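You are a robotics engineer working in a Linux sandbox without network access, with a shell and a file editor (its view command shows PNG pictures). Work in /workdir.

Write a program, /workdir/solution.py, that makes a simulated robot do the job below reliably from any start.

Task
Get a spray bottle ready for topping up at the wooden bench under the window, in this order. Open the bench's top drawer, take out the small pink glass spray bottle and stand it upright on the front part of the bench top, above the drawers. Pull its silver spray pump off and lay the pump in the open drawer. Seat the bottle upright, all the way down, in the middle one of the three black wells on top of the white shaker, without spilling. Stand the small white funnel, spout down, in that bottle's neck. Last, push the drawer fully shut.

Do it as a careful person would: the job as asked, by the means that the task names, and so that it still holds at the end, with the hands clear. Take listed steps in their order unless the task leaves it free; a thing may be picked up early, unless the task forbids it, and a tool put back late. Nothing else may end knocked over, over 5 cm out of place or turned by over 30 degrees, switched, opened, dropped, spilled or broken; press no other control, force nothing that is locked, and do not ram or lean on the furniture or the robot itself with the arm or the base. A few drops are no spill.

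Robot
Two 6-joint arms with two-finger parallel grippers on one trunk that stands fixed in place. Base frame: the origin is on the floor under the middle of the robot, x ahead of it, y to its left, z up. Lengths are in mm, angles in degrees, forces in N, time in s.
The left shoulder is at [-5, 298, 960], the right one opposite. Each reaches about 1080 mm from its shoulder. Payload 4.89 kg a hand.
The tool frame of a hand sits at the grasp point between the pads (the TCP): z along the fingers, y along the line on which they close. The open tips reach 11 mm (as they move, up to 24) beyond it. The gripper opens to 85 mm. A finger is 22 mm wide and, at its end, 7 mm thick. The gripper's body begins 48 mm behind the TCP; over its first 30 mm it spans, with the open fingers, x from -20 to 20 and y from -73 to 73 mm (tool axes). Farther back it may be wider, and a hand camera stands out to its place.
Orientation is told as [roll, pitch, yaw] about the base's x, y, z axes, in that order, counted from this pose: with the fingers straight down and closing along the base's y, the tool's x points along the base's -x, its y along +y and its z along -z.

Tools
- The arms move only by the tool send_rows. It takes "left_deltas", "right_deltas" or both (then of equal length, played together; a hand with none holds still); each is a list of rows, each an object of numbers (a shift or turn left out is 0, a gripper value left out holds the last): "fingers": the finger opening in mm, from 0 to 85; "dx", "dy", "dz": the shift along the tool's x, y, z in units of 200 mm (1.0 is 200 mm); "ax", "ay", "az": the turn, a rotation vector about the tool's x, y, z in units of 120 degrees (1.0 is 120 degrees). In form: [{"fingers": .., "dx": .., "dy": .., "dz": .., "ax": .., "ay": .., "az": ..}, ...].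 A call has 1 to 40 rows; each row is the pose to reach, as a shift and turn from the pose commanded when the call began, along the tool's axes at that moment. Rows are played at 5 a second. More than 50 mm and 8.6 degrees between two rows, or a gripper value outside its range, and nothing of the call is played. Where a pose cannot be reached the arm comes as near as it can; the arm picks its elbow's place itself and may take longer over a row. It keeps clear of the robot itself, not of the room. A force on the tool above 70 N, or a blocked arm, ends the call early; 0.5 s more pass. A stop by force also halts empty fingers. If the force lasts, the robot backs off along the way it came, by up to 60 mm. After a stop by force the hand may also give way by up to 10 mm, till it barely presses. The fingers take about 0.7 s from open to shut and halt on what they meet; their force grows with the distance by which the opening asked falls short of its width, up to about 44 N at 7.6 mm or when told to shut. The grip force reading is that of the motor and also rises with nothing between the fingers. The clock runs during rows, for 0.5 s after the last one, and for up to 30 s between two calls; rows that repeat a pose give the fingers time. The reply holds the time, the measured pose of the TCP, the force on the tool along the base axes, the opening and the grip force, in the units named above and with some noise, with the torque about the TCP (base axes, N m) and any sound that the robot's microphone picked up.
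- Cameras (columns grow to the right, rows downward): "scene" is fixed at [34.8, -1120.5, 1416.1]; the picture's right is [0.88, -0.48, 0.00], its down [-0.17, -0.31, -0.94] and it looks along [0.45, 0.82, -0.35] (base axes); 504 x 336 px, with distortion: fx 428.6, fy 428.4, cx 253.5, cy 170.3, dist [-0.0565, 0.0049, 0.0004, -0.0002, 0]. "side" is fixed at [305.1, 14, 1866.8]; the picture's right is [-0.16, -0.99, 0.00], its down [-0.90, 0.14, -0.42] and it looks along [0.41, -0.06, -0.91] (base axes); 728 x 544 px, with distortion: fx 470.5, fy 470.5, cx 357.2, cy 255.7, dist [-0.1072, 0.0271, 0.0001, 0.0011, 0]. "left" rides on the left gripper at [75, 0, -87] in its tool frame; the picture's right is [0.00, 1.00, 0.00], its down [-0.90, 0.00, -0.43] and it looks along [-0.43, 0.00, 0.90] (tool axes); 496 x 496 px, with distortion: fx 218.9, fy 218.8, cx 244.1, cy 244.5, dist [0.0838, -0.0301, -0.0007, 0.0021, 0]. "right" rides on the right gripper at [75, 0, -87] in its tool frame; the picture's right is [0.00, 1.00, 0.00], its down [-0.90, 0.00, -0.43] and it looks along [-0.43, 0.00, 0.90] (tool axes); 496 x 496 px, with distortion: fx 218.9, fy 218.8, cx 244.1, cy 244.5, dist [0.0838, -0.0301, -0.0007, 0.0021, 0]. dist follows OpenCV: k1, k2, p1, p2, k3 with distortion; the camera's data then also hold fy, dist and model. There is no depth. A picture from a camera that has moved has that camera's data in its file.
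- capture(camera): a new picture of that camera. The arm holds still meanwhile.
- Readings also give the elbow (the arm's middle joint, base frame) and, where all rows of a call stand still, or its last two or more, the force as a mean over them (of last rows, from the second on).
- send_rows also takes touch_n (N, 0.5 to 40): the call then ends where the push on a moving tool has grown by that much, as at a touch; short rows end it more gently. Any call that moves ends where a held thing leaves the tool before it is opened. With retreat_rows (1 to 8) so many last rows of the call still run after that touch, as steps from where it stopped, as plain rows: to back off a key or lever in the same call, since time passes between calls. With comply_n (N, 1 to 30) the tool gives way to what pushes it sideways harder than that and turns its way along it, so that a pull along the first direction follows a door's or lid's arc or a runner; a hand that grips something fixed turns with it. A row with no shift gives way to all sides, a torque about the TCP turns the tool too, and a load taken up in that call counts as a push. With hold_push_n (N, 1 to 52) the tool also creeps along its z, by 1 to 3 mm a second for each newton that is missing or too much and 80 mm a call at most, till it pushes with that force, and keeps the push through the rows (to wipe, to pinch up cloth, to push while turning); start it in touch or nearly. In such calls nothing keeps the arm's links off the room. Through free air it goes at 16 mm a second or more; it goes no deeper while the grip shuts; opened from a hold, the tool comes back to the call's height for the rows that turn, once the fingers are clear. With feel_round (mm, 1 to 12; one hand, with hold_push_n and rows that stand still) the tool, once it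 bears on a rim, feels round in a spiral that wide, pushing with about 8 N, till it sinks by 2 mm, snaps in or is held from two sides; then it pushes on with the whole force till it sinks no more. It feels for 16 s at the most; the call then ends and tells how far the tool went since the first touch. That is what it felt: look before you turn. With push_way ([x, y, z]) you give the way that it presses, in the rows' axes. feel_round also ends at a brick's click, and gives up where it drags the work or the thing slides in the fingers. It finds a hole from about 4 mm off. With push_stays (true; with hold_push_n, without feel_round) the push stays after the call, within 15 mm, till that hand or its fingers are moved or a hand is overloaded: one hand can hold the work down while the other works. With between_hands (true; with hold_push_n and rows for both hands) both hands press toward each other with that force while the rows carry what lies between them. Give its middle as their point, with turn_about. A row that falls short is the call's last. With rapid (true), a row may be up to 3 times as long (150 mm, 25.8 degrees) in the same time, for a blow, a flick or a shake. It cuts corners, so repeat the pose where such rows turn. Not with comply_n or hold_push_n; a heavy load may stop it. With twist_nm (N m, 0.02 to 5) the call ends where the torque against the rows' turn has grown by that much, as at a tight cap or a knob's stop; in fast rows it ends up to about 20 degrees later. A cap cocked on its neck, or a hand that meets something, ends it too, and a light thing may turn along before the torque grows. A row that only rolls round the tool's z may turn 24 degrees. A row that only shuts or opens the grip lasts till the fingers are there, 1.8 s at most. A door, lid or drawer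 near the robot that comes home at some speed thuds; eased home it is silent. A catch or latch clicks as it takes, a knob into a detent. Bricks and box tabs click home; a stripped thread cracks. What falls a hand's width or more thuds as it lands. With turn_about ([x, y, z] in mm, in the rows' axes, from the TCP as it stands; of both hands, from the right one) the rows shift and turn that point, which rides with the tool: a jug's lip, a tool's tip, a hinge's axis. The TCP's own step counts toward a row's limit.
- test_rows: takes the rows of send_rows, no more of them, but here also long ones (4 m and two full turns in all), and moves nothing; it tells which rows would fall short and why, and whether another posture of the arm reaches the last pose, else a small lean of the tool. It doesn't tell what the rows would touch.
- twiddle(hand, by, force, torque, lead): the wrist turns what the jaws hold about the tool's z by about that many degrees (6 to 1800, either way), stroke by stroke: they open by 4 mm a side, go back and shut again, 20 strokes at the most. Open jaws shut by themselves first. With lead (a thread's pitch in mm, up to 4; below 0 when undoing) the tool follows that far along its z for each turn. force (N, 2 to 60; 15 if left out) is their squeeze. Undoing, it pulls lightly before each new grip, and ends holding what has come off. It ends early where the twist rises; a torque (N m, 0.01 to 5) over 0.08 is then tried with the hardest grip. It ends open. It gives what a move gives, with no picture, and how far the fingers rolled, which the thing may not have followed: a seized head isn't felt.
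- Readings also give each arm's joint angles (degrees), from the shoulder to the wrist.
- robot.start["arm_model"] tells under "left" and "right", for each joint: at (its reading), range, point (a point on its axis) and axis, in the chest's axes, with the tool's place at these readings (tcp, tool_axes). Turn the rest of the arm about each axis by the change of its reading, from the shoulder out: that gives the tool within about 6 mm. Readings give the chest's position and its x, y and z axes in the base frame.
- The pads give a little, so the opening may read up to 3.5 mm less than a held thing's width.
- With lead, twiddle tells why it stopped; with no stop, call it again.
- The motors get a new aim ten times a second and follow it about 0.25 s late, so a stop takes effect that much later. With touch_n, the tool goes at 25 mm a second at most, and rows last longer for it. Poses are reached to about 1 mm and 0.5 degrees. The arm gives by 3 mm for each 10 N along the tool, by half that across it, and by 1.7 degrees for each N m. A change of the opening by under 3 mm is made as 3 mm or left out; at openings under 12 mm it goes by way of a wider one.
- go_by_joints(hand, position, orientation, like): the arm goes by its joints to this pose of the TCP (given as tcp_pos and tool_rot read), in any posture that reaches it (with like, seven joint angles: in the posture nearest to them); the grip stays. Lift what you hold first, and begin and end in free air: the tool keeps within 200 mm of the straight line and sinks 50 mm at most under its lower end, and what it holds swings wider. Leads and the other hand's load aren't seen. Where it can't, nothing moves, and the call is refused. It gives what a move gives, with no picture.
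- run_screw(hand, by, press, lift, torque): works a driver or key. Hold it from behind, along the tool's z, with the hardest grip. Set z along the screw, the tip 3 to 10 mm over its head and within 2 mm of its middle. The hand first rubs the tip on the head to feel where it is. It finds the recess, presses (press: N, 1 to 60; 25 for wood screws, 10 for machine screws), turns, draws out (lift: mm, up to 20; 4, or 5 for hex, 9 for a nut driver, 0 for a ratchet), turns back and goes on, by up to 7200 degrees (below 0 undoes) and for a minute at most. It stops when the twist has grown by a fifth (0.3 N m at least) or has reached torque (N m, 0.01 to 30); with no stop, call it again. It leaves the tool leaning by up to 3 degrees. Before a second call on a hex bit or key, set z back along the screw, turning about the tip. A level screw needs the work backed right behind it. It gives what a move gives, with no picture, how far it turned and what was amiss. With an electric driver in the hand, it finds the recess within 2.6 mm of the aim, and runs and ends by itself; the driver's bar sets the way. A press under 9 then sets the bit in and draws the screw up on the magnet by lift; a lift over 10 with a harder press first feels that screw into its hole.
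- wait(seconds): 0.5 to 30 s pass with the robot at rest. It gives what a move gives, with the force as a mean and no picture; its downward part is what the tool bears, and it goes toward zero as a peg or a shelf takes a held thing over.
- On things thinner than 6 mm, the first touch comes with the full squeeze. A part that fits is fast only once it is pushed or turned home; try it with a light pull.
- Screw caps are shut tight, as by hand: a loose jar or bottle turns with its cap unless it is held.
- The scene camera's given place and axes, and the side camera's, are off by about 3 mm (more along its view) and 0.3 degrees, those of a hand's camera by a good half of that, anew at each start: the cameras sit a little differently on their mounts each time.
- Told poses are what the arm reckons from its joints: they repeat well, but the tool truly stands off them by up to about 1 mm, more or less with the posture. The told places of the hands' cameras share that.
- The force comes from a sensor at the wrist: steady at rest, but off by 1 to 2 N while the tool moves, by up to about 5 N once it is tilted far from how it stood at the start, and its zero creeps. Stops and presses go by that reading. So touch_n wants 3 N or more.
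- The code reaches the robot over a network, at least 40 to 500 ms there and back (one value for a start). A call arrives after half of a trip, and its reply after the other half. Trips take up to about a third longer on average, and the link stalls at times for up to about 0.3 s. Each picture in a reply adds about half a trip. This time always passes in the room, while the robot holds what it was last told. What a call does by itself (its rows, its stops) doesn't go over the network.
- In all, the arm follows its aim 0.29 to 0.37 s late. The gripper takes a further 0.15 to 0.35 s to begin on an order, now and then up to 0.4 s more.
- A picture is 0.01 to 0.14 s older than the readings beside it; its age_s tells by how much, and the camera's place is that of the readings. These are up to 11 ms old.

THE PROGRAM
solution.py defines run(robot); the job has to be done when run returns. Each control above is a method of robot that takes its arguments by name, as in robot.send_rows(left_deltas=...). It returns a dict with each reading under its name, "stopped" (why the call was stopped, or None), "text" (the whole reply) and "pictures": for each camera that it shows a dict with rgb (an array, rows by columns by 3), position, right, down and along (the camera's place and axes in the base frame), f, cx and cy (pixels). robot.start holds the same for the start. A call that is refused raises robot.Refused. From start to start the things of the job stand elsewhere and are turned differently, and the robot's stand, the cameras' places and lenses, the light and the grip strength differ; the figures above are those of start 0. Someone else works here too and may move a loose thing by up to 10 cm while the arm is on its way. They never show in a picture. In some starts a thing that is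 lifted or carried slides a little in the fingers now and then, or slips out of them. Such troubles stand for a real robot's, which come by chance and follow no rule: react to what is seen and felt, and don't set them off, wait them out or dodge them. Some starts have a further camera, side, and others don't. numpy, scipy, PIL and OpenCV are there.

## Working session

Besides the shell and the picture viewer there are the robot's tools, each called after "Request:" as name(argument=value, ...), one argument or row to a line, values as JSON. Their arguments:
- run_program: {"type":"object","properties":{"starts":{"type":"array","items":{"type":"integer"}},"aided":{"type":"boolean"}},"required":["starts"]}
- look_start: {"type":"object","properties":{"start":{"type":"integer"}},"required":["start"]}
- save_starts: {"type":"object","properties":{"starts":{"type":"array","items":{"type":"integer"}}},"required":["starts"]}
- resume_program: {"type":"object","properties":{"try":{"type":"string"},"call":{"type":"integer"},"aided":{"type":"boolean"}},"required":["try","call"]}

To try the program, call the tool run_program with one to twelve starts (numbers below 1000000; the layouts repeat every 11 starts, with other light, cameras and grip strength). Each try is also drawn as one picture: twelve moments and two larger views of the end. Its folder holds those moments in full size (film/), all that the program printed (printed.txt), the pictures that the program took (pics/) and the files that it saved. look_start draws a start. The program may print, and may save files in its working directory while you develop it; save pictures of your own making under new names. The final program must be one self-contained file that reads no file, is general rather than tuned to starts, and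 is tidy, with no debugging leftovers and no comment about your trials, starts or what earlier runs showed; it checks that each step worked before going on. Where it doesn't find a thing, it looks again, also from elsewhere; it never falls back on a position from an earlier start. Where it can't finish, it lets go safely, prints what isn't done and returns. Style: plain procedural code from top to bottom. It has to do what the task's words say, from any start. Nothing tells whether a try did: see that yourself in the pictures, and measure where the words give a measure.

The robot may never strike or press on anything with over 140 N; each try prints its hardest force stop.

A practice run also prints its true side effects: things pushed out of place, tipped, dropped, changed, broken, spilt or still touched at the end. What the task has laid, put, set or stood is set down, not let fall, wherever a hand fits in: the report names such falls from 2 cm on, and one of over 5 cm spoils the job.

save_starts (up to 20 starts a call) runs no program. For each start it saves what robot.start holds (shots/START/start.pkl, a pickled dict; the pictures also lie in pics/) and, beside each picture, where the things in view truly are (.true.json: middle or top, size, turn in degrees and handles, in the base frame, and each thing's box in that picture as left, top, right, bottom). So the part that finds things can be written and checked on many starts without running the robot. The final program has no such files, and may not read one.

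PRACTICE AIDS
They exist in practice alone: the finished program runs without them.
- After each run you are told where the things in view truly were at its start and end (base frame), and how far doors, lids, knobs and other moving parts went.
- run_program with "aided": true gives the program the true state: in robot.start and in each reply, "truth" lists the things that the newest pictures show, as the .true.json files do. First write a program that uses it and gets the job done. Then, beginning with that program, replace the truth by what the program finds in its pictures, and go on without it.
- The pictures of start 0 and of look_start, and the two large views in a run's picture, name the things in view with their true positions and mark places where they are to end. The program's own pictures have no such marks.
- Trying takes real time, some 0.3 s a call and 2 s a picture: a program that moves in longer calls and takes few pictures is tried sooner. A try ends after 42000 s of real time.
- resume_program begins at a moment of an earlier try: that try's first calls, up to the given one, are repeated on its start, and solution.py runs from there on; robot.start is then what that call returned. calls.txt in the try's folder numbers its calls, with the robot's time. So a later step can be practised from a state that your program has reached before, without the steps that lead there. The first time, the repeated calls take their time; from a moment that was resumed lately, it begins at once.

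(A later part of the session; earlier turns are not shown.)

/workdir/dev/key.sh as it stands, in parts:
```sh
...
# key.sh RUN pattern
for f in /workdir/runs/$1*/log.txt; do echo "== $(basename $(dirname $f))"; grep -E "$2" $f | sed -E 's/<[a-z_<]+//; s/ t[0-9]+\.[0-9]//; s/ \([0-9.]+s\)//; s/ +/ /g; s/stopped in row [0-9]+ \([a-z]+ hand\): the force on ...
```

```bash
cd /workdir/dev; f=$(ls -d ../runs/019*1*/ | head -1); ls ../runs | grep 019; sed -E 's/<[a-z_<]+//; s/ \([0-9.]+s\)//; s/ +/ /g; s/stopped in row [0-9]+ \([a-z]+ hand\): the force on the tool changed.*/TOUCH/' ../runs/019*start1*/log.txt 2>/dev/null | cut -c1-150 | head -250
```

```text
019_start0
019_start1
019_start2
019_start3
019_start4
019_start6
1 find_bench r t2.5 [ 400. -560.7 1250.1] F[0. 0.7 0.9] w85.2/0.0
2 find_bench l t5.0 [ 439.8 0. 1180.1] F[ 0.3 -0.4 -0.2] w85.2/0.2
3 find_bench PIC left funnel [775. 22. 926.] y28.0 t0
4 find_bench l t8.5 [ 419.1 -200. 1119.8] F[ 1. -0.4 -0.5] w85.2/0.0
5 find_bench PIC left funnel [775. 22. 926.] y28.0 t0 | flacon [ 740. -370. 937.] y-180.0 t0
 = best_fit find_bench [ 661.5 -255.5 798. 0.2] score 0.63
6 see_handle l t14.9 [-94.1 43.5 891.7] F[ 1.8 -0.4 -2.3] w26.0/0.0
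7 see_handle PIC left handle [-23.5 5.5 798. ] now 0.0 | funnel [ 93.4 277.1 926. ] y28.0 t0
 = best_fit see_handle [-21.8 1.5 798. 0. ] score 0.70
8 take_handle l t17.7 [-49.6 31.6 832.6] F[ 1.9 -0.8 -2. ] w26.0/0.1
9 take_handle l t20.8 [-25.9 17.4 804. ] F[ 1.2 -0.1 -2.4] w26.0/0.0
10 grip l t22.8 [-25.8 17.4 804.1] F[ 1.9 0. -1.8] w9.6/21.5
11 slide_drawer l t31.4 [-363.7 18.7 804.1] F[ 7.8 -0.7 -1.5] w9.6/22.0
12 grip l t33.8 [-363.7 18.7 804.1] F[ 2.6 -0.7 -2.1] w26.4/0.1
13 back_off l t36.2 [-396. 35.5 839.9] F[ 2. -0.7 -2.5] w26.4/0.0
14 see_handle l t37.8 [-431.8 44.7 891.8] F[ 2.5 -0.5 -2.6] w26.4/0.1
15 see_handle PIC left handle [-360.7 6.6 798. ] now 337.7 | flacon [-129.8 -12.1 754. ] y-180.0 t0 | funnel [ 94.2 277.1 926. ] y28.0 t0 | y pump [-1
 = best_fit see_handle [-359. 2.4 798. 0. ] score 0.72
16 open_drawer l t41.8 [-380.5 199.5 1083.1] F[ 1.6 -0.5 -3. ] w26.4/0.0
17 park l t46.4 [-281. 536.5 1201.2] F[ 0.1 -0.4 -0.4] w85.2/0.1
18 drawer_views r t50.4 [-121.4 -79.8 964.8] F[-0.4 0.6 0. ] w85.2/0.1
19 drawer_views PIC right flacon [-129.8 -12.1 754. ] y-180.0 t0 | funnel [ 94.2 277.1 926. ] y28.0 t0 | y pump [-129.8 -12.1 769. ] y-180.0 t0
20 drawer_views r t53.1 [-91.1 0.1 965.3] F[ 0. 0.4 -0.2] w85.2/0.1
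21 drawer_views PIC right flacon [-129.8 -12.1 754. ] y-180.0 t0 | funnel [ 94.2 277.1 926. ] y28.0 t0 | y pump [-129.8 -12.1 769. ] y-180.0 t0
22 drawer_views r t56.0 [-121.9 79.5 965.5] F[ 0.4 0.5 -0.2] w85.2/0.0
23 drawer_views PIC right flacon [-129.8 -12.1 754. ] y-180.0 t0 | funnel [ 94.2 277.1 926. ] y28.0 t0 | y pump [-129.8 -12.1 769. ] y-180.0 t0
 = best_fit find_bottle [-127.8 -14.1 717. ] score 0.43
24 hover r t61.0 [-126.9 -13.7 850.3] F[-0.6 0.8 0.5] w64.4/0.1
25 hover PIC right flacon [-129.8 -12.1 754. ] y-180.0 t0 | funnel [ 94.2 277.1 926. ] y28.0 t0 | y pump [-129.8 -12.1 769. ] y-180.0 t0
 = best_fit standing [-129.1 -13.6 717. ] score 0.45
26 carry_to_front r t63.4 [-129.7 -14.1 841.6] F[0. 0.3 0. ] w64.0/0.0
27 carry_to_front r t67.6 [-129.2 -13.4 770.5] F[ 0. -0.1 0.3] w64.0/0.0
28 grip r t69.8 [-129.2 -13.3 770.6] F[-0.2 0.4 -0.1] w40.0/21.8
29 carry_to_front r t72.0 [-129. -13.1 806.7] F[-0.5 0.6 -1.1] w40.0/22.1
30 carry_to_front PIC right flacon [-129.8 -13.1 790. ] y180.0 t0 | funnel [ 94.2 277.1 926. ] y28.0 t0 | y pump [-129.8 -13.1 805. ] y180.0 t0
31 carry_to_front r t74.1 [-129. -13.1 806.6] F[-0.6 0.5 -0.8] w40.0/22.0
32 carry_to_front r t77.7 [-129.3 -13.1 989.9] F[-0.5 1. -0.7] w40.0/21.6
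33 carry_to_front r t81.0 [ 49.7 60.8 983.4] F[-0.4 0.6 -0.7] w40.0/22.1
34 carry_to_front PIC right flacon [ 49.4 60.3 967. ] y180.0 t0 | funnel [ 94.2 277.1 926. ] y28.0 t0 | y pump [ 49.4 60.3 982. ] y180.0 t0
35 lower r t85.0 [ 49.5 60.8 953.3] F[-0.3 0.5 1.8] w40.0/22.1 >> ["TOUCH
36 grip r t87.5 [ 49.5 60.8 953.2] F[-0.3 0.5 0.9] w66.4/0.0
37 back_off r t90.3 [ 49.9 60.6 1033.2] F[ 0.6 1. -0.1] w66.4/0.0
38 hover r t92.0 [ 33.5 59.5 1032.8] F[ 0.3 -0.1 -0.1] w70.4/0.1
39 hover PIC right flacon [ 49.4 60.3 937. ] y180.0 t0 | funnel [ 94.2 277.1 926. ] y28.0 t0 | y pump [ 49.4 60.3 952. ] y180.0 t0
 = best_fit standing [ 50.1 59.4 900. ] score 0.45
40 hover r t94.3 [ 34.9 60.1 1032.8] F[ 0.7 -0.1 0.5] w70.4/0.0
41 hover PIC right flacon [ 49.4 60.3 937. ] y180.0 t0 | funnel [ 94.2 277.1 926. ] y28.0 t0 | y pump [ 49.4 60.3 952. ] y180.0 t0
 = best_fit standing [ 50. 59.5 900. ] score 0.45
42 take_from_side r t98.3 [ -27.9 4. 1040.1] F[-1.3 -0.3 -0.5] w70.4/0.0
43 take_from_side r t100.6 [ -2.1 22.9 952.5] F[-1.8 -1.2 -0.6] w70.4/0.2
44 take_from_side PIC right flacon [ 49.4 60.3 937. ] y180.0 t0 | funnel [ 94.2 277.1 926. ] y28.0 t0 | y pump [ 49.4 60.3 952. ] y180.0 t0
 = best_fit standing [ 55.8 63.2 900. ] score 0.35
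45 take_from_side r t105.0 [ 42.1 54.8 928. ] F[-2.2 -1.1 -1. ] w70.4/0.0
46 grip r t107.2 [ 42. 54.7 927.8] F[-1.6 -1. -1.4] w39.2/21.9
47 pull_pump l t112.0 [ 50.4 125.9 1083.8] F[ 1.9 1.6 -2.1] w40.4/0.0 other F[-1.9 -1.2 -0.8] w39.2/22.0
48 pull_pump l t114.2 [ 49.9 105.7 1009. ] F[ 2.6 1.8 -1.9] w40.4/0.0 other F[-1.6 -0.5 -1. ] w39.2/22.4
49 pull_pump l t117.6 [ 50.1 68.2 983.1] F[ 1.7 2.4 -1.3] w40.4/0.1 other F[-1.4 -0.7 -0.9] w39.2/21.5
50 grip l t119.5 [ 50.1 68.3 983.2] F[ 1.2 2.3 -1.3] w23.6/21.5 other F[-1.2 -1. -1.3] w39.2/21.8
51 pull_pump l t123.3 [ 49.9 68.3 1002.9] F[ 2.4 2. -3. ] w23.6/21.8 other F[-1.8 -1. -1.3] w39.2/22.2 >> ['heard: pop']
52 pull_pump l t126.4 [ 50.3 69.3 1068.1] F[ 2.1 2.4 -2.1] w23.6/21.3 other F[-1.5 -1.2 -1.3] w39.2/22.0
53 pull_pump l t129.4 [ -80.7 149. 1063.7] F[ 2.9 1. -1.8] w23.6/22.0 other F[-1.6 -1.2 -1.3] w39.2/22.0
54 lower r t130.8 [ 42. 54.8 927.8] F[-0.9 -0.6 -0.8] w39.2/21.8 other F[ 2.7 1.2 -1.7] w23.6/22.0 >> ["TOUCH
55 grip r t132.9 [ 42. 54.8 927.8] F[-1.7 -0.8 -1.6] w70.4/0.1 other F[ 2.6 1.6 -2. ] w23.6/21.9
56 back_off r t135.6 [-10.1 18. 956.1] F[-1.7 -1.3 -0.8] w70.4/0.0 other F[ 2.2 1.4 -2. ] w23.6/22.3
57 park r t138.1 [ -10.4 17.3 1079.9] F[-1.6 -0.9 -0.9] w70.4/0.2 other F[ 2.3 1.8 -1.6] w23.6/22.3
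58 park r t142.3 [-283.3 -303.2 1250.1] F[ 0.4 1.2 -0.2] w85.2/0.2 other F[ 2.3 2.1 -2.5] w23.6/22.3
59 lay_pump l t145.5 [ -90.1 130.1 1019.9] F[ 0.7 0.1 -0.8] w23.6/21.5
60 drawer_views l t148.9 [-121.3 89.6 964.9] F[ 0.8 -0.2 -0.2] w23.6/21.6
61 drawer_views PIC left flacon [ 49.4 60.3 937. ] y-180.0 t0 | funnel [ 94.2 277.1 926. ] y28.0 t0 | y pump [-141.5 89.9 940. ] y-90.0 t55
62 drawer_views l t151.9 [-91.3 19.8 964.8] F[ 0.1 0.4 -0.1] w23.6/22.0
63 drawer_views PIC left flacon [ 49.4 60.3 937. ] y-180.0 t0 | funnel [ 94.2 277.1 926. ] y28.0 t0 | y pump [-111.7 19.8 940. ] y-90.0 t55
64 drawer_views l t154.7 [-121.2 -49.5 964.8] F[ 0.6 -0.2 0.3] w23.6/21.9
65 drawer_views PIC left flacon [ 49.4 60.3 937. ] y-180.0 t0 | funnel [ 94.2 277.1 926. ] y28.0 t0 | y pump [-140.9 -49.1 940. ] y-90.0 t55
 = pump_spot lay_pump (array([-175., -44., 741.]), np.float64(-110.0), np.float64(16.705943054139595))
66 lay_pump l t160.3 [-175.4 -44.5 961.6] F[ 1.7 0.2 -0.5] w23.6/21.9
67 lay_pump l t168.9 [-174.9 -43.7 781.2] F[ 0.9 1.2 -0.7] w23.6/22.0
68 lay_pump PIC left flacon [ 49.4 60.3 937. ] y-180.0 t0 | funnel [ 94.2 277.1 926. ] y28.0 t0 | y pump [-184. -69. 764.] y-20.0 t75
69 lower l t173.7 [-174.5 -43.7 744.1] F[0.7 0.6 0.6] w23.6/21.6 >> ["TOUCH
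70 grip l t176.0 [-175. -43.2 744. ] F[ 1.3 0.6 -0.6] w34.0/0.1
71 lay_pump l t178.7 [-175.4 -42.9 804.1] F[ 0.5 1.4 -1.5] w34.0/0.1
72 lay_pump l t181.3 [-175. -43.1 964.2] F[ 0.9 0.5 -2. ] w34.0/0.0
73 grip l t183.7 [-175. -43.1 964.1] F[ 0.7 0.7 -2.1] w85.2/0.1
74 drawer_views l t187.5 [-121.1 -0.3 965.2] F[ 0. -0.5 -1.2] w85.2/0.1
75 drawer_views PIC left flacon [ 49.4 60.3 937. ] y-180.0 t0 | funnel [ 94.2 277.1 926. ] y28.0 t0 | y pump [-176. -63. 735.] y-21.0 t108
76 drawer_views l t190.3 [-91.8 80. 964.4] F[ 0.5 0.2 -1. ] w85.2/0.0
77 drawer_views PIC left flacon [ 49.4 60.3 937. ] y-180.0 t0 | funnel [ 94.2 277.1 926. ] y28.0 t0
 = best_fit lay_pump [-170.3 -44. 729. 77. 7.5] score 0.59
78 park l t195.8 [ -92.1 79.9 1079.9] F[ 0.8 0.2 -1. ] w85.2/0.1
79 park l t200.4 [-280. 536.5 1200.5] F[ 0.8 0. -0.4] w85.2/0.2
80 find_well r t205.2 [ 129.7 60.4 1199.5] F[-0.4 -0.4 -0.3] w85.2/0.0
81 find_well PIC right flacon [ 49.4 60.3 937. ] y-180.0 t0 | well [288.6 94.5 984. ] | funnel [ 94.2 277.1 926. ] y28.0 t0
 = best_fit find_well [ 286.8 92.8 1020. 0. ] score 0.70
82 find_well r t208.5 [ 217.5 92.4 1150.3] F[-0.7 -0.7 0. ] w85.2/0.1
83 find_well PIC right flacon [ 49.4 60.3 937. ] y-180.0 t0 | well [288.6 94.5 984. ] | funnel [ 94.2 277.1 926. ] y28.0 t0
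 = refine find_well [ 288. 93.2 1020. 0. ] score 0.68
84 find_well r t211.4 [ 89.7 93.7 1149.7] F[-0.4 -0.4 0. ] w85.2/0.1
85 hover r t213.8 [ 33.7 59.5 1032.6] F[ 0.3 -0.3 0. ] w70.4/0.0
86 hover PIC right flacon [ 49.4 60.3 937. ] y-180.0 t0 | funnel [ 94.2 277.1 926. ] y28.0 t0
 = best_fit standing [ 50.6 58.8 900. ] score 0.46
87 take_from_side r t217.5 [ -42.9 42.3 1040.4] F[-0.9 -1.4 -0.8] w70.4/0.0
88 take_from_side r t219.7 [-11.6 47.6 983.6] F[-1.3 -1.5 -0.5] w70.4/0.0
89 take_from_side PIC right flacon [ 49.4 60.3 937. ] y-180.0 t0 | funnel [ 94.2 277.1 926. ] y28.0 t0
 = best_fit standing [ 52.1 59. 900. ] score 0.35
90 take_from_side r t224.1 [ 41.3 57.6 958.1] F[-1.1 -1.5 0.1] w70.4/0.0
91 grip r t226.3 [ 41.2 57.4 958.3] F[-1.5 -2.2 0.2] w39.2/21.6
92 watch_well l t231.3 [ 203.3 231.9 1196.7] F[ 2.2 0. -4.1] w20.4/0.2 other F[-1.5 -1.5 0.5] w39.2/22.3
93 watch_well l t233.5 [ 264. 191.1 1166.9] F[ 2.6 0.7 -3.3] w20.4/0.0 other F[-1.6 -1.1 0.4] w39.2/21.9
94 seat_bottle r t235.7 [ 41.7 57.5 982.8] F[-1.3 -1.9 -1. ] w39.2/22.2 other F[ 2.8 0.6 -3.1] w20.4/0.1
95 seat_bottle r t239.0 [ 42.1 57.8 1100.3] F[-1. -1.8 -1.5] w39.2/21.8 other F[ 2.4 0.7 -3.6] w20.4/0.0
96 seat_bottle r t243.1 [ 278.2 90.9 1099.2] F[-1.2 -1.8 -1.4] w39.2/21.6 other F[ 2.5 0.8 -3.6] w20.4/0.0
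97 seat_bottle PIC left flacon [ 286.6 92.5 1079. ] y179.0 t1 | funnel [ 94.2 277.1 926. ] y28.0 t0
98 seat_bottle PIC right flacon [ 286.6 91.5 1079. ] y179.0 t1 | funnel [ 94.2 277.1 926. ] y28.0 t0
 = held seat_bottle [ 284.6 91.1 1041.6] axis [0.073, 0.013, 0.997] score 0.33
99 lower r t250.4 [ 278.2 91. 1041.9] F[-1. -1.8 0.5] w38.8/22.0 other F[ 2.5 1.1 -3.7] w20.4/0.1 >> ["TOUCH
100 grip r t252.6 [ 278.2 91. 1041.9] F[-1.5 -1.9 -0.3] w58.4/0.0 other F[ 2.6 0.8 -3.6] w20.4/0.1
101 seat_bottle r t255.4 [ 224.9 81.6 1077.1] F[-0.7 -2. 0.1] w58.4/0.0 other F[ 2.3 0.9 -3.5] w20.4/0.0
102 see_seated r t258.0 [ 242.8 102.2 1133.6] F[-2.5 -6.1 -2.4] w70.4/0.0 other F[ 5.2 4.7 -0.8] w20.0/0.1
103 see_seated PIC right flacon [ 286.6 92.5 1021. ] y178.0 t0 | funnel [ 94.2 277.1 926. ] y28.0 t0
104 see_seated r t261.2 [ 242.8 69.2 1134.9] F[-1.2 -0.3 -0.6] w70.4/0.0 other F[ 2.8 1. -3.1] w20.4/0.0
105 see_seated PIC right flacon [ 286.6 92.5 1021. ] y178.0 t0 | funnel [ 94.2 277.1 926. ] y28.0 t0
106 see_seated PIC left flacon [ 286.6 92.5 1021. ] y178.0 t0 | funnel [ 94.2 277.1 926. ] y28.0 t0
 = best_fit standing [286.6 90.6 984. ] score 0.33
 = closest see_seated [288.6 91.1 984.8] axis [-0.042, -0.007, 0.999] score 0.34
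107 park r t265.5 [ 80.2 69.6 1134.7] F[-0.9 -1.2 -0.3] w70.4/0.0 other F[ 2.8 0.1 -3.2] w20.4/0.0
108 park r t270.3 [-282.6 -304.1 1250.4] F[0.3 0.3 0.7] w85.2/0.0 other F[ 2.6 0.2 -3.3] w20.4/0.0
109 park l t273.1 [ 80.1 191.2 1166.7] F[ 3.1 0.4 -3.9] w20.4/0.1
110 park l t277.7 [-280.3 536.2 1200.8] F[ 0.7 -0.7 -0.3] w85.2/0.1
111 find_funnel l t281.8 [ 41.4 301.5 1129.3] F[ 0.7 0.4 -1.1] w85.2/0.1
112 find_funnel PIC left flacon [ 286.6 92.5 1021. ] y178.0 t0 | funnel [ 94.2 277.1 926. ] y28.0 t0
113 find_funnel l t284.7 [ 39.3 380.7 1130.1] F[ 0.6 -0.3 -1.3] w85.2/0.0
114 find_funnel PIC left flacon [ 286.6 92.5 1021. ] y178.0 t0 | funnel [ 94.2 277.1 926. ] y28.0 t0
 = best_fit find_funnel [ 91.4 269.8 900. ] score 0.53
115 hover l t288.3 [ 91.4 269.1 1034.3] F[ 1. 0.4 -1. ] w40.0/0.1
116 hover PIC left flacon [ 286.6 92.5 1021. ] y178.0 t0 | funnel [ 94.2 277.1 926. ] y28.0 t0
 = best_fit standing [ 92.2 270.8 900. ] score 0.51
117 take_funnel PIC left flacon [ 286.6 92.5 1021. ] y178.0 t0 | funnel [ 94.2 277.1 926. ] y28.0 t0
 = tab_heading take_funnel 40.0
118 take_funnel l t291.4 [ 73.8 270.8 997.5] F[ 1. -0.1 -1.1] w40.0/0.1
119 take_funnel PIC left flacon [ 286.6 92.5 1021. ] y178.0 t0 | funnel [ 94.2 277.1 926. ] y28.0 t0
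 = best_fit standing [ 93.8 274.4 900. ] score 0.71
 = best_fit standing [ 93. 273.8 900. ] score 0.58
120 take_funnel l t295.4 [ 88.5 273.7 953.9] F[ 1. -0.6 -0.8] w40.0/0.1
121 grip l t297.4 [ 88.5 273.7 954. ] F[ 0.9 -0.3 -1.4] w14.0/0.1
122 grip l t299.5 [ 88.6 273.7 954.4] F[ 1.2 -0.4 0.2] w8.0/7.9
123 hand_over l t302.1 [ 88.2 273.7 1023.6] F[ 0.9 0.1 -2.2] w8.0/8.3
124 hand_over l t304.3 [ 75.6 260. 1030.4] F[ 1.2 -0.1 0. ] w8.0/8.2
125 hand_over l t309.1 [ 84.7 234.2 1036. ] F[ 2.2 2. -1.8] w8.0/8.5
126 hand_over l t310.7 [ 85.4 212.7 1006.1] F[ 2.4 2.5 -2.1] w8.0/8.0
127 hand_over r t315.2 [ 55.2 29.9 1144.9] F[-1.5 -0.1 -0.8] w22.0/0.1 other F[ 2.3 2.2 -2. ] w8.0/7.8
128 hand_over r t317.8 [ 84.9 85. 1055.6] F[-2.2 0.6 -1.2] w22.0/0.0 other F[ 2.3 2.6 -1.7] w8.0/8.1
129 hand_over PIC left flacon [ 286.6 92.5 1021. ] y178.0 t0 | funnel [ 82.9 186.2 996. ] y167.0 t83
130 hand_over PIC right flacon [ 286.6 92.5 1021. ] y178.0 t0 | funnel [ 82.9 186.2 996. ] y167.0 t83
 = held hand_over [ 85.6 158. 996.4] axis [-0.002, 0.992, 0.128] score 0.71
131 hand_over r t321.0 [ 85.4 121.2 1036.9] F[-2. 0.6 -0.6] w22.0/0.1 other F[ 2.2 2. -2.1] w8.0/8.3
132 hand_over r t323.2 [ 85.5 141.2 1025.4] F[-2.2 0.5 -0.6] w22.0/0.0 other F[ 2.3 2. -2.4] w8.0/8.1
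133 grip r t325.2 [ 85.5 141.2 1025.4] F[-2.3 0.2 -0.7] w12.8/0.1 other F[ 2.4 2.2 -2. ] w8.0/8.3
134 grip r t327.3 [ 85.5 141.2 1025.6] F[-2.2 0.5 0. ] w5.2/19.8 other F[ 2.6 2.1 -2.8] w8.0/8.4
135 grip l t329.3 [ 85.4 212.7 1005.9] F[ 2.2 2.5 -1.8] w26.4/0.1 other F[-2.1 0.4 -0.5] w5.2/19.9
136 back_off l t331.9 [ 84.9 276.5 1035.1] F[ 2.7 1.8 -2.1] w26.4/0.1 other F[-1.6 0.9 -0.3] w5.2/20.1
137 park l t333.5 [ 79.7 276.3 1080.9] F[ 2.3 2.1 -2.8] w26.4/0.0 other F[-2. 0.5 -0.1] w5.2/19.9
138 park l t338.3 [-279.6 537. 1199.1] F[ 0.7 -0.1 -0.7] w85.2/0.1 other F[-1.8 0.3 -0.8] w5.2/19.8
139 place_funnel r t340.7 [ 85.4 141.1 1085.6] F[-2.3 0.9 -1.7] w5.2/20.2
140 place_funnel r t346.1 [ 130.5 90.9 1147.5] F[-1. -0.5 -0.1] w5.2/19.9
141 watch_well l t351.1 [ 202.7 230.9 1197.6] F[ 2. 0.1 -3.6] w19.6/0.0 other F[-0.8 -0.5 -0.6] w5.2/19.8
142 watch_well l t353.4 [ 263.4 191.1 1166.6] F[ 2.3 0.1 -2.6] w19.6/0.1 other F[-0.7 -0.5 -0.7] w5.2/19.8
143 place_funnel r t356.7 [ 256. 85.6 1143.9] F[-1. -0.8 -0.4] w5.2/19.5 other F[ 2.6 0.7 -2.5] w19.6/0.1
144 place_funnel PIC left flacon [ 286.6 92.5 1021. ] y178.0 t0 | funnel [ 293.5 89.5 1105. ] y-19.0 t179
 = best_fit aligned [1.9 0.1] score 0.31
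 = refine aligned [ 1.7 -0.6] score 0.49
145 place_funnel PIC right flacon [ 286.6 92.5 1021. ] y178.0 t0 | funnel [ 293.5 89.5 1105. ] y-19.0 t179
 = best_fit aligned [3.4 0.6] score 0.46
 = refine aligned [3.1 0.5] score 0.66
 = held place_funnel [ 286.9 89. 1132.3] axis [-0.038, 0.152, -0.988] score 0.47
 = closest place_funnel [ 286.8 89.1 1132.1] axis [-0.04, 0.15, -0.988] score 0.47
146 place_funnel r t360.0 [ 255.7 88.7 1129.8] F[-0.4 -1.8 0.5] w5.2/19.4 other F[ 2.3 0.6 -2.6] w19.6/0.1
147 place_funnel PIC left flacon [ 286.6 92.5 1021. ] y178.0 t0 | funnel [ 294.5 86.5 1092. ] y-18.0 t171
 = best_fit aligned [ 1.7 -0.7] score 0.30
 = refine aligned [ 1.7 -0.7] score 0.49
148 place_funnel PIC right flacon [ 286.6 92.5 1021. ] y178.0 t0 | funnel [ 294.5 86.5 1092. ] y-18.0 t171
 = best_fit aligned [ 3.3 -0.1] score 0.42
 = refine aligned [ 2.6 -0.1] score 0.60
 = held place_funnel [ 289.5 89.3 1117.2] axis [0.041, -0.146, -0.988] score 0.48
 = closest place_funnel [ 289.8 89.3 1117.2] axis [0.051, -0.154, -0.987] score 0.48
149 place_funnel r t363.4 [ 252.8 87.4 1130.6] F[-0.6 -0.8 0. ] w5.2/19.5 other F[ 2.5 0.6 -2.5] w19.6/0.0
150 place_funnel PIC left flacon [ 286.6 92.5 1021. ] y178.0 t0 | funnel [ 289.6 91.5 1091. ] y-19.0 t179
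 = best_fit aligned [1.4 0.4] score 0.30
 = refine aligned [ 1.8 -0.4] score 0.50
151 place_funnel PIC right flacon [ 286.6 92.5 1021. ] y178.0 t0 | funnel [ 289.6 91.5 1091. ] y-19.0 t179
 = best_fit aligned [2.5 0.7] score 0.40
 = refine aligned [2.4 0.5] score 0.60
 = held place_funnel [ 283.7 91. 1119.7] axis [-0.046, 0.176, -0.983] score 0.49
 = closest place_funnel [ 283.8 90.9 1119.8] axis [-0.041, 0.181, -0.983] score 0.49
152 place_funnel r t366.9 [ 255.5 89.5 1126.2] F[-0.4 -1.3 0.3] w5.2/19.4 other F[ 2. 0.4 -3. ] w19.6/0.1
153 place_funnel PIC left flacon [ 286.6 92.5 1021. ] y178.0 t0 | funnel [ 294.5 86.5 1088. ] y-18.0 t170
 = best_fit aligned [1.4 0.8] score 0.31
 = refine aligned [ 1.8 -0.6] score 0.49
154 place_funnel PIC right flacon [ 286.6 92.5 1021. ] y178.0 t0 | funnel [ 294.5 86.5 1089. ] y-18.0 t170
 = best_fit aligned [3.4 0.1] score 0.39
 = refine aligned [2.9 0.3] score 0.56
 = held place_funnel [ 289.3 89.4 1113.4] axis [0.045, -0.186, -0.982] score 0.52
 = closest place_funnel [ 289.3 89.5 1113.4] axis [0.045, -0.189, -0.981] score 0.52
155 place_funnel r t370.4 [ 253.4 87.8 1131.1] F[ 0. 0. -0.7] w5.2/19.8 other F[ 2.4 0.6 -3.2] w19.6/0.0
156 place_funnel PIC left flacon [ 286.6 92.5 1021. ] y178.0 t0 | funnel [ 290.6 92.5 1092. ] y-19.0 t178
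 = best_fit aligned [1.8 1.1] score 0.30
 = refine aligned [ 1.8 -0.4] score 0.50
157 place_funnel PIC right flacon [ 286.6 92.5 1021. ] y178.0 t0 | funnel [ 290.6 92.5 1092. ] y-19.0 t178
 = best_fit aligned [2.9 0.5] score 0.42
 = refine aligned [2.8 0.4] score 0.64
 = held place_funnel [ 286.4 90.7 1117.5] axis [-0.006, 0.023, -1.0] score 0.50
 = closest place_funnel [ 286.3 90.7 1117.6] axis [0.001, 0.026, -1.0] score 0.50
158 place_funnel r t373.6 [ 254. 86.6 1126.4] F[-0.5 -0.1 -0.4] w5.2/19.4 other F[ 2.8 0.1 -3.4] w19.6/0.0
159 lower r t377.2 [ 253.7 86.4 1099.4] F[-0.3 -1.3 2.8] w5.2/19.7 other F[ 2.5 0.6 -3.3] w19.6/0.1
160 place_funnel PIC left flacon [ 287.6 92.5 1021. ] y179.0 t0 | funnel [ 291.6 91.5 1062. ] y-19.0 t175
161 place_funnel PIC right flacon [ 287.6 92.5 1021. ] y179.0 t0 | funnel [ 291.6 91.5 1062. ] y-19.0 t175
162 grip r t380.6 [ 253.4 86.4 1098.3] F[-0.3 -1. 0.5] w16.0/0.0 other F[ 2.9 0.9 -3.4] w19.6/0.2
163 back_off r t383.1 [ 228.6 81.5 1135.3] F[-0.9 -1.4 -0.5] w16.0/0.1 other F[ 2.9 0.2 -3. ] w19.6/0.1
164 place_funnel PIC left flacon [ 288.6 92.5 1021. ] y179.0 t0 | funnel [ 291.6 91.5 1062. ] y-20.0 t176
165 place_funnel PIC right flacon [ 288.6 92.5 1021. ] y179.0 t0 | funnel [ 291.6 91.5 1062. ] y-20.0 t176
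 = closest place_funnel [ 286.1 91.1 1090.8] axis [0.151, -0.049, -0.987] score 0.49
166 place_funnel l t386.9 [ 203.4 231.1 1197.5] F[ 3.1 -0.1 -3.5] w19.6/0.0 other F[-0.8 -1.9 -1. ] w16.0/0.1
167 park l t389.3 [ 80. 231.5 1197.3] F[ 3.6 0. -3.3] w19.6/0.0 other F[-0.3 -1.1 -0.2] w16.0/0.0
168 park l t393.8 [-278.7 538.3 1201.7] F[ 0.5 -0.2 -0.9] w85.2/0.0 other F[-0.7 -1.3 0. ] w16.0/0.1
169 park r t396.4 [ 80. 80.3 1135.1] F[ 0.3 -0.5 0.1] w16.0/0.0
170 park r t401.1 [-281.2 -305. 1250.7] F[ 0.2 0.3 -0.2] w85.2/0.1
171 shut_drawer l t405.1 [-298.9 149.9 1118.8] F[ 0.7 0.5 -0.3] w85.2/0.0
172 see_handle l t409.7 [-431.8 44.7 891.8] F[ 1.9 0.9 -2.6] w26.0/0.0
173 see_handle PIC left handle [-360.7 6.6 798. ] now 337.7 | flacon [ 288.6 92.5 1021. ] y179.0 t0 | funnel [ 291.6 91.5 1062. ] y-20.0 t176
 = best_fit see_handle [-359.3 2.5 798. 0. ] score 0.70
174 take_handle l t412.6 [-388.3 31.2 833. ] F[ 1.9 0.2 -3.1] w26.0/0.1
175 take_handle l t415.7 [-364.6 18. 803.6] F[ 1.3 0.5 -2.7] w26.0/0.0
176 grip l t417.9 [-363.8 17.8 804.1] F[ 5.3 -0.1 -1.2] w9.6/21.7
177 slide_drawer l t425.9 [-55.6 16.9 804.5] F[-4.4 0.5 -2.7] w9.6/21.8
178 slide_drawer l t432.7 [-25.6 16.9 804.3] F[-23.1 3.6 -1.7] w9.6/21.5 >> ['heard: thud']
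179 grip l t435.2 [-24.8 16.3 804.1] F[ 1.1 0.1 -3.3] w26.4/0.1
180 back_off l t437.6 [-45.1 34.9 840.6] F[ 2.3 -0.1 -3.9] w26.4/0.0
181 see_handle l t439.7 [-94.8 44.4 891.5] F[ 2.6 0.1 -3.7] w26.4/0.0
182 see_handle PIC left handle [-22.7 5.5 798. ] now 0.0 | flacon [ 288.6 92.5 1021. ] y179.0 t0 | funnel [ 291.6 91.5 1062. ] y-20.0 t176
 = best_fit see_handle [-21.6 1.6 798. 0. ] score 0.68
183 park l t443.3 [ -95. 43.5 1080.1] F[ 2.6 -0.5 -3.9] w26.4/0.0
184 park l t448.1 [-280.3 536. 1200.5] F[ 1. -0.5 -0.6] w85.2/0.0
```

```bash
cd /workdir/runs; grep -l "left the tool" */log.txt */printed.txt 2>/dev/null; for f in $(grep -l "left the tool" */log.txt); do echo "== $f"; grep -B3 -A4 "left the tool" $f | cut -c1-330; done
```

```text
015_start9/log.txt
016_start9/log.txt
018_start6/log.txt
019_start2/log.txt
007_start0/printed.txt
010_start0/printed.txt
015_start9/printed.txt
016_start9/printed.txt
018_start6/printed.txt
019_start2/printed.txt
== 015_start9/log.txt
124 grip<hand_over<place_funnel r t277.6 [ 85.5 162.3 988.8] F[-1.2 -2.9 -0.3] w55.1/0.0 other F[2.8 3.6 2.4] w7.6/35.6
125 grip<hand_over<place_funnel r t279.2 [ 85.5 162.3 988.8] F[-1.5 -2.8 -0.3] w51.1/0.1 other F[3.1 3.7 2.6] w7.6/35.0
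126 grip<hand_over<place_funnel r t280.6 [ 85.7 162.1 988.8] F[-0.5 -3.1 -0.5] w47.5/1.4 other F[1.9 3.8 2.4] w7.6/35.7
127 grip<hand_over<place_funnel r t282.6 [ 85.5 161.8 988.9] F[-1.4 -2.8 -0.6] w44.3/0.0 other F[3.1 3.6 2.6] w6.5/32.1 >> ['heard: crack', 'stopped in row 3 (right hand): the held thing left the tool; the commanded pose is now the measured one']
TROUBLE place_funnel the fingers missed the funnel's rim
128  PIC left flacon [ 289.4   89.8 1021. ] y179.0 t0 | funnel [ 85.7 185.3 985. ] y58.0 t83
129  PIC right flacon [ 289.4   89.8 1021. ] y179.0 t0 | funnel [ 85.7 185.3 985. ] y58.0 t83
130  PIC scene flacon [ 289.4   89.8 1021. ] y179.0 t0 | funnel [ 85.7 185.3 985. ] y58.0 t83
== 016_start9/log.txt
12 exp r t275.5 [ 85.6 162.  988.5] F[-1.5 -3.4 -0.1] w62.3/0.1 other F[3.3 3.6 2.5] w7.6/10.6
13 grip<exp r t277.2 [ 85.6 162.  988.5] F[-1.5 -3.8 -0.2] w54.4/0.1 other F[3.4 3.5 2.5] w7.6/10.5
14 grip<exp r t279.0 [ 85.6 162.  988.5] F[-1.3 -3.5 -0.2] w50.4/0.0 other F[3.5 3.6 2.6] w7.6/10.9
15 grip<exp r t280.8 [ 85.6 161.9 988.5] F[-1.4 -3.6 -0.3] w46.8/2.4 other F[3.3 3.7 2.5] w7.6/10.4 >> ['stopped in row 3 (right hand): the held thing left the tool; the commanded pose is now the measured one']
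16 grip<exp r t282.6 [ 85.6 161.9 988.5] F[-1.6 -3.8 -0.1] w54.4/0.2 other F[3.2 3.8 2.6] w7.6/10.3
17 grip<exp r t284.5 [ 85.6 161.9 988.5] F[-1.6 -3.6  0. ] w48.2/0.1 other F[3.3 3.5 2.3] w7.6/10.2
18 grip<exp r t285.9 [ 85.7 161.9 988.5] F[-1.3 -3.9 -0.2] w45.7/2.4 other F[3.2 3.8 2.5] w7.2/8.9
19 grip<exp r t287.7 [ 85.7 161.9 988.5] F[-1.5 -4.  -0.2] w54.0/0.1 other F[3.6 3.8 2.5] w7.6/9.9
20 grip<exp r t289.3 [ 85.7 161.9 988.5] F[-1.4 -3.7 -0.1] w47.2/0.7 other F[3.3 3.3 2.7] w7.6/10.1
21 grip<exp r t291.2 [ 85.7 161.6 988.7] F[-1.6 -3.5  0. ] w47.5/2.4 other F[3.3 3.5 2.7] w6.5/6.0 >> ['heard: crack', 'stopped in row 3 (right hand): the held thing left the tool; the commanded pose is now the measured one']
== 018_start6/log.txt
65 drawer_views<lay_pump PIC left flacon [ 49.4  59.5 937. ] y-180.0 t0 | funnel [ 44.3 330.5 926. ] y-44.0 t0 | y pump [-138.9  -50.9  939. ] y-89.0 t55
    = pump_spot lay_pump (array([-83.8, -36. , 741. ]), np.float64(-70.0), np.float64(16.260661094456793)) (0.9s)
66 lay_pump l t137.0 [-84.  -35.7 960.9] F[-1.1  1.2 -0.7] w23.5/42.3
67 lay_pump l t138.6 [-83.9 -35.9 931.1] F[-0.3  0.7  0.6] w0.0/31.9 >> ['heard: thud', 'stopped in row 3 (left hand): the held thing left the tool; the commanded pose is now the measured one']
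TROUBLE lay_pump the left hand was stopped: stopped in row 3 (left hand): the held thing left the tool; the commanded pose is now the measured one
68  PIC left flacon [ 49.4  59.5 937. ] y-180.0 t0 | funnel [ 44.3 330.5 926. ] y-44.0 t0 | y pump [-118.   -78.9  735. ] y135.0 t108
69  PIC right flacon [ 49.4  59.5 937. ] y-180.0 t0 | funnel [ 44.3 330.5 926. ] y-44.0 t0 | y pump [-118.   -78.9  735. ] y135.0 t108
70  PIC scene flacon [ 49.4  59.5 937. ] y-180.0 t0 | funnel [ 44.3 330.5 926. ] y-44.0 t0 | y pump [-118.   -78.9  735. ] y135.0 t108
== 019_start2/log.txt
91 grip<take_from_side<seat_bottle r t200.0 [ 40.1  59.3 958. ] F[ 1.  -0.9  0.2] w39.2/21.2
92 watch_well<seat_bottle l t204.4 [ 199.7  226.4 1198.5] F[-1.   0.2  0.7] w19.6/0.1 other F[ 0.9 -0.9  0.1] w39.2/20.8
93 watch_well<seat_bottle l t206.3 [ 259.6  185.5 1166.5] F[-1.4  0.3  1.1] w19.6/0.1 other F[ 0.8 -0.2  0.1] w39.2/20.9
94 seat_bottle r t207.7 [ 40.8  59.4 982.3] F[ 0.9 -1.2 -0.3] w28.8/0.0 other F[-1.4  0.2  1.2] w19.6/0.1 >> ['stopped in row 6 (right hand): the held thing left the tool; the commanded pose is now the measured one']
TROUBLE seat_bottle the right hand was stopped: stopped in row 6 (right hand): the held thing left the tool; the commanded pose is now the measured one
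95  PIC left flacon [ 53.5  61.6 937. ] y175.0 t0 | funnel [ 82.2 292.4 926. ] y52.0 t0
96  PIC right flacon [ 53.5  61.6 937. ] y175.0 t0 | funnel [ 82.2 292.4 926. ] y52.0 t0
97  PIC scene flacon [ 53.5  61.6 937. ] y175.0 t0 | funnel [ 82.2 292.4 926. ] y52.0 t0
```

```bash
cd /workdir/dev; cat kin.py | head -60; cat t.py; ls ../runs/019_start2; cat ../runs/019_start2/calls.txt | head -5
```

```text
import numpy as np, pickle
from scipy.spatial.transform import Rotation as Rot
from scipy.optimize import least_squares
AM=pickle.load(open('/workdir/shots/0/start.pkl','rb'))['arm_model']
IDX=[0,1,3,4,5,6]
def unit(v): v=np.asarray(v,float); return v/np.linalg.norm(v)
def frame(z,x):
    z=unit(z); x=np.asarray(x,float); x=unit(x-z*(x@z)); return np.column_stack([x,np.cross(z,x),z])
def aim(az,pitch,roll=0):
    a,p=np.radians([az,pitch]); z=[np.cos(a)*np.cos(p),np.sin(a)*np.cos(p),-np.sin(p)]
    x=[np.cos(a)*np.sin(p),np.sin(a)*np.sin(p),np.cos(p)]
    return frame(z,x)@Rot.from_euler('z',roll,degrees=True).as_matrix()
def rod(a,t):
    K=np.array([[0,-a[2],a[1]],[a[2],0,-a[0]],[-a[1],a[0],0]]); return np.eye(3)+np.sin(t)*K+(1-np.cos(t))*K@K
def fk(h,q,pts=False):
    m=AM[h]; R=np.eye(3); t=np.zeros(3); out=[]; ax=[]
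    for k,i in enumerate(IDX):
        p=np.array(m['point'][i])+[0,0,960]; a=unit(m['axis'][i])
        out.append(R@p+t); ax.append(R@a)
        Ri=rod(a,np.radians(q[k]-m['at'][i])); t=t+R@(p-Ri@p); R=R@Ri
    P=R@(np.array(m['tcp'])+[0,0,960])+t; Q=R@np.array(m['tool_axes']).T
    return (P,Q,out,ax) if pts else (P,Q)
def ik(h,P,Q,q0,it=60):
    q=np.array(q0,float)
    for _ in range(it):
        p,R,o,a=fk(h,q,True)
        e=np.r_[P-p,200*Rot.from_matrix(Q@R.T).as_rotvec()]
        if np.linalg.norm(e)<0.05: return q
        J=np.array([np.r_[np.cross(a[k],p-o[k]),200*a[k]] for k in range(6)]).T
        d=np.degrees(np.linalg.solve(J.T@J+25*np.eye(6),J.T@e)); q+=d*min(1,20/np.abs(d).max())
    return None
def rng(h): return np.array([AM[h]['range'][i] for i in IDX])
def allik(h,P,Q):
    sols=[]; r=rng(h)
    for q4 in (-20,80,180):
      for q5 in (-90,90):
        for q6 in (-90,90):
            q=ik(h,np.array(P,float),Q,[30,30,80,q4,q5,q6])
            if q is None: continue
            q=(q-r.mean(1)+180)%360-180+r.mean(1)
            if not any(np.abs(q-s).max()<2 for s in sols) and q[2]>0 and abs(q[0])<120: sols.append(q)
    return [(s,bool(((s>=r[:,0])&(s<=r[:,1])).all())) for s in sols]
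def desc(h,q):
    P,Q,o,a=fk(h,q,True); w3=P-Q[:,2]*242
    return f"q {np.round(q).astype(int).tolist()} elbow {o[2].round().astype(int).tolist()} w1 {o[3].round().astype(int).tolist()} w2 {o[4].round().astype(int).tolist()} w3 {w3.round().astype(int).tolist()}"
def show(h,P,Q,tag=''):
    print(tag,h,P)
    for s,ok in allik(h,P,Q): print('    ','ok ' if ok else 'OUT',desc(h,s))
import g
from g import load_pic,Rc,save,plane_img,grid
from prog import *
import time,glob,json,pickle
np.set_printoptions(precision=2,suppress=True,linewidth=160)
def own(p,w):
    R=Rc(p); Rt=np.array([[0,1,0],[-.9,0,-.43],[-.43,0,.9]]); Rt=unit(Rt); Q=R.T@Rt; return [(p['position']-Q@[75,0,-87],Q,w)]
def V(f,w=85): p=load_pic(f); return make_view(p,p['position'],Rc(p),own(p,w))
def rep(tag,score,L,steps,true):
    t=time.time(); P,s=peaks(score,L); p,v=best_fit(score,L,steps); far=np.linalg.norm((P-p)[:,:2],axis=1)>12
    print(tag,'err',p-true,'score %.2f'%v,'next',s[far][:2],'%.1fs'%(time.time()-t))
A=np.arange
if __name__=='__main__':
    for i in range(0,20,4):
        vs=[V(f'../shots/{i}/pics/000_{h}.png') for h in ('left','right')]
        H=[t for f in glob.glob(f'../shots/{i}/pics/*.true.json') for t in json.load(open(f))['things'] if 'drawer' in t['name']][0]['handles'][0]
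        rep(f'handle {i}',lambda p:handle_score(vs,p),lattice(A(420,850,4),A(-550,250,8),798,around(0,12,6)),[2,2,0,.5],np.r_[H,0])
    r='../runs/007_start0/pics/'; O=np.array([630,-200,0.])
    for ns,z,tr in ((['023_right','026_right'],717,[530,-218]),(['028_right'],717,[530,-218]),(['042_right'],900,[681,-140]),(['045_right'],900,[681,-140]),(['047_right'],900,[681,-140])):
        vs=[V(r+n+'.png',70) for n in ns]; rep(ns,lambda p:closed_bottle_score(vs,p),lattice(A(-100,100,3)+tr[0],A(-100,100,3)+tr[1],z),[1,1,0],tr+[z])
    for ns,z,tr in ((['084_left'],900,[680,-138]),(['090_right'],900,[680,-138]),(['093_right'],900,[680,-138]),(['067_right'],900,[680,-138]),(['146_right'],984,[921,-109]),(['150_left'],984,[921,-109]),(['113_left'],984,[921,-109])):
        vs=[V(r+n+'.png',70) for n in ns]; rep(ns,lambda p:open_bottle_score(vs,p),lattice(A(-100,100,3)+tr[0],A(-100,100,3)+tr[1],z),[1,1,0],tr+[z])
    vs=[V(r+n+'.png') for n in ('023_right','026_right')]
    for v in vs: v['origin']=v['origin']-O
    state['handle']=np.array([-338,0,798]); t=time.time(); print(pump_spot(vs),time.time()-t)
    for f in ((-100,-18),(-100,150),(-240,0),(-40,0),(-240,-150)): print(f,axes_from_above(np.r_[f,717.])[:,[0,2]].T.tolist())
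calls.txt
film
film.png
log.txt
pics
printed.txt
solution.py
views.pkl
1 2.5 s send_rows
2 4.7 s send_rows
3 4.8 s capture
4 7.5 s send_rows
5 7.6 s capture
```

```bash
cd /workdir/runs; tail -12 018_start6/printed.txt | cut -c1-600; echo; tail -8 019_start2/printed.txt | cut -c1-600; echo; grep -B2 -A6 "left the tool" 007_start0/printed.txt 010_start0/printed.txt | cut -c1-250 | head -40; sed -n 55,70p 018_start6/log.txt | cut -c1-200
```

```text
67 67 lay_pump l t138.6 [-83.9 -35.9 931.1] F[-0.3  0.7  0.6] w ud', 'stopped in row 3 (left hand): the held thing left the tool; the commanded pose is now the measured one']
67 TROUBLE lay_pump the left hand was stopped: stopped in row 3  (left hand): the held thing left the tool; the commanded pose is now the measured one

94 TROUBLE seat_bottle the right hand was stopped: stopped in r ow 6 (right hand): the held thing left the tool; the commanded pose is now the measured one

007_start0/printed.txt-      true funnel [710.0, -15.0, 988.0] -88.0 85
007_start0/printed.txt-grip r t 193.4 [710.0, -43.5, 988.5] F [-1.6, -3.1, 0.6] w 44.4 0.1 q [5, 31, 0, 88, 125, 40, 98]
007_start0/printed.txt:   >> ['heard: crack', 'stopped in row 2 (right hand): the held thing left the tool; the commanded pose is now the measured one']
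007_start0/printed.txt-      true spray flacon [921.0, -109.0, 1021.0] 179.0 0
007_start0/printed.txt-      true funnel [710.0, -15.0, 988.0] -86.0 85
007_start0/printed.txt-grip l t 195.3 [710.0, 12.3, 994.3] F [0.8, -0.7, -0.4] w 30.0 0.1 q [5, 35, 0, 90, 135, 26, 100]
007_start0/printed.txt-move l t 196.6 [709.9, 67.4, 1020.2] F [0.9, -0.3, -2.4] w 30.0 0.1 q [0, 30, 0, 91, 121, 25, 90]
007_start0/printed.txt-      true spray flacon [921.0, -109.0, 1021.0] 179.0 0
007_start0/printed.txt-      true funnel [736.0, 64.0, 909.0] 20.0 111
--
010_start0/printed.txt-      true funnel [935.0, -102.0, 1088.0] -160.0 167
010_start0/printed.txt-move r t 226.1 [917.8, -108.7, 1080.6] F [-0.7, -1.8, -0.9] w 46.4 1.6 q [9, 41, 0, 64, 149, 82, -8]
010_start0/printed.txt:   >> ['stopped in row 21 (right hand): the held thing left the tool; the commanded pose is now the measured one']
010_start0/printed.txt-      true spray flacon [921.0, -109.0, 1021.0] 179.0 0
010_start0/printed.txt-      true funnel [936.0, -101.0, 1054.0] -161.0 170
010_start0/printed.txt-      true spray flacon [921.0, -109.0, 1021.0] 179.0 0
010_start0/printed.txt-      true funnel [936.0, -101.0, 1054.0] -161.0 170
010_start0/printed.txt-grip r t 227.9 [917.8, -108.7, 1080.7] F [-0.6, -1.8, -0.9] w 54.0 0.0 q [9, 41, 0, 64, 149, 82, -8]
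010_start0/printed.txt-grip r t 229.6 [917.8, -108.7, 1080.7] F [-0.4, -1.7, -1.0] w 75.1 0.0 q [9, 41, 0, 64, 149, 82, -8]
47 pull_pump l t95.2 [  50.3  126.  1083.3] F[-0.4  2.1  0.2] w40.3/0.0 other F[0.4 1.1 1. ] w39.1/42.8
48 pull_pump l t97.0 [  49.7  105.  1009. ] F[-1.1  1.2  0.2] w40.3/0.1 other F[0.5 1.5 0.9] w39.1/43.0
49 pull_pump l t100.0 [ 50.   68.7 983.4] F[-1.1  2.1 -0.2] w40.3/0.1 other F[0.8 1.1 1.1] w39.1/42.3
50 grip<pull_pump l t101.9 [ 49.7  68.7 983.5] F[-2.4  1.9  0.5] w23.5/42.6 other F[2.5 0.2 1.9] w39.1/42.2
51 pull_pump l t105.1 [  49.9   68.3 1003.6] F[-1.3  1.6 -0.8] w23.5/42.9 other F[0.6 1.1 1.5] w39.1/42.6 >> ['heard: pop']
52 pull_pump l t107.8 [  50.    68.2 1068. ] F[-1.1  1.2 -0.3] w23.5/42.6 other F[0.4 0.7 1.1] w39.1/43.2
53 pull_pump l t109.8 [  49.7  197.4 1068.6] F[-1.5  1.1 -0.1] w23.5/42.3 other F[0.9 1.  0.7] w39.1/42.2
54 lower<pull_pump r t110.9 [ 42.4  54.4 928.2] F[1.3 1.3 1.4] w39.1/42.0 other F[-1.5  1.3 -0.5] w23.5/43.5 >> ["stopped in row 3 (right hand): the force on the tool changed by as much as was asked; 
55 grip<pull_pump r t112.8 [ 42.4  54.4 928.2] F[0.8 1.1 1. ] w69.9/0.1 other F[-1.2  1.3  0. ] w23.5/42.9
56 back_off<pull_pump r t115.0 [ -9.9  16.9 956.7] F[1.  2.  0.7] w69.9/0.0 other F[-1.3  1.3 -0.4] w23.5/42.8
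57 park<pull_pump r t117.1 [ -10.4   17.1 1079.7] F[0.8 1.5 0.7] w69.9/0.1 other F[-0.9  1.2 -0.1] w23.5/43.1
58 park<pull_pump r t121.2 [-231.6 -358.4 1249.2] F[-0.6  0.   0.4] w85.3/0.0 other F[-0.7  1.7 -0.6] w23.5/42.6
59 lay_pump l t124.0 [ -59.5  150.3 1049.8] F[ 0.1  0.6 -0.1] w23.5/43.2
60 drawer_views<lay_pump l t127.1 [-120.9   90.8  965.1] F[0.1 0.9 0.4] w23.5/43.1
61 drawer_views<lay_pump PIC left flacon [ 49.4  59.5 937. ] y-180.0 t0 | funnel [ 44.3 330.5 926. ] y-44.0 t0 | y pump [-140.5   91.1  939. ] y-90.0 t56
62 drawer_views<lay_pump l t129.1 [-89.4  19.8 965.2] F[-0.5  0.2 -0.3] w23.5/42.8
```

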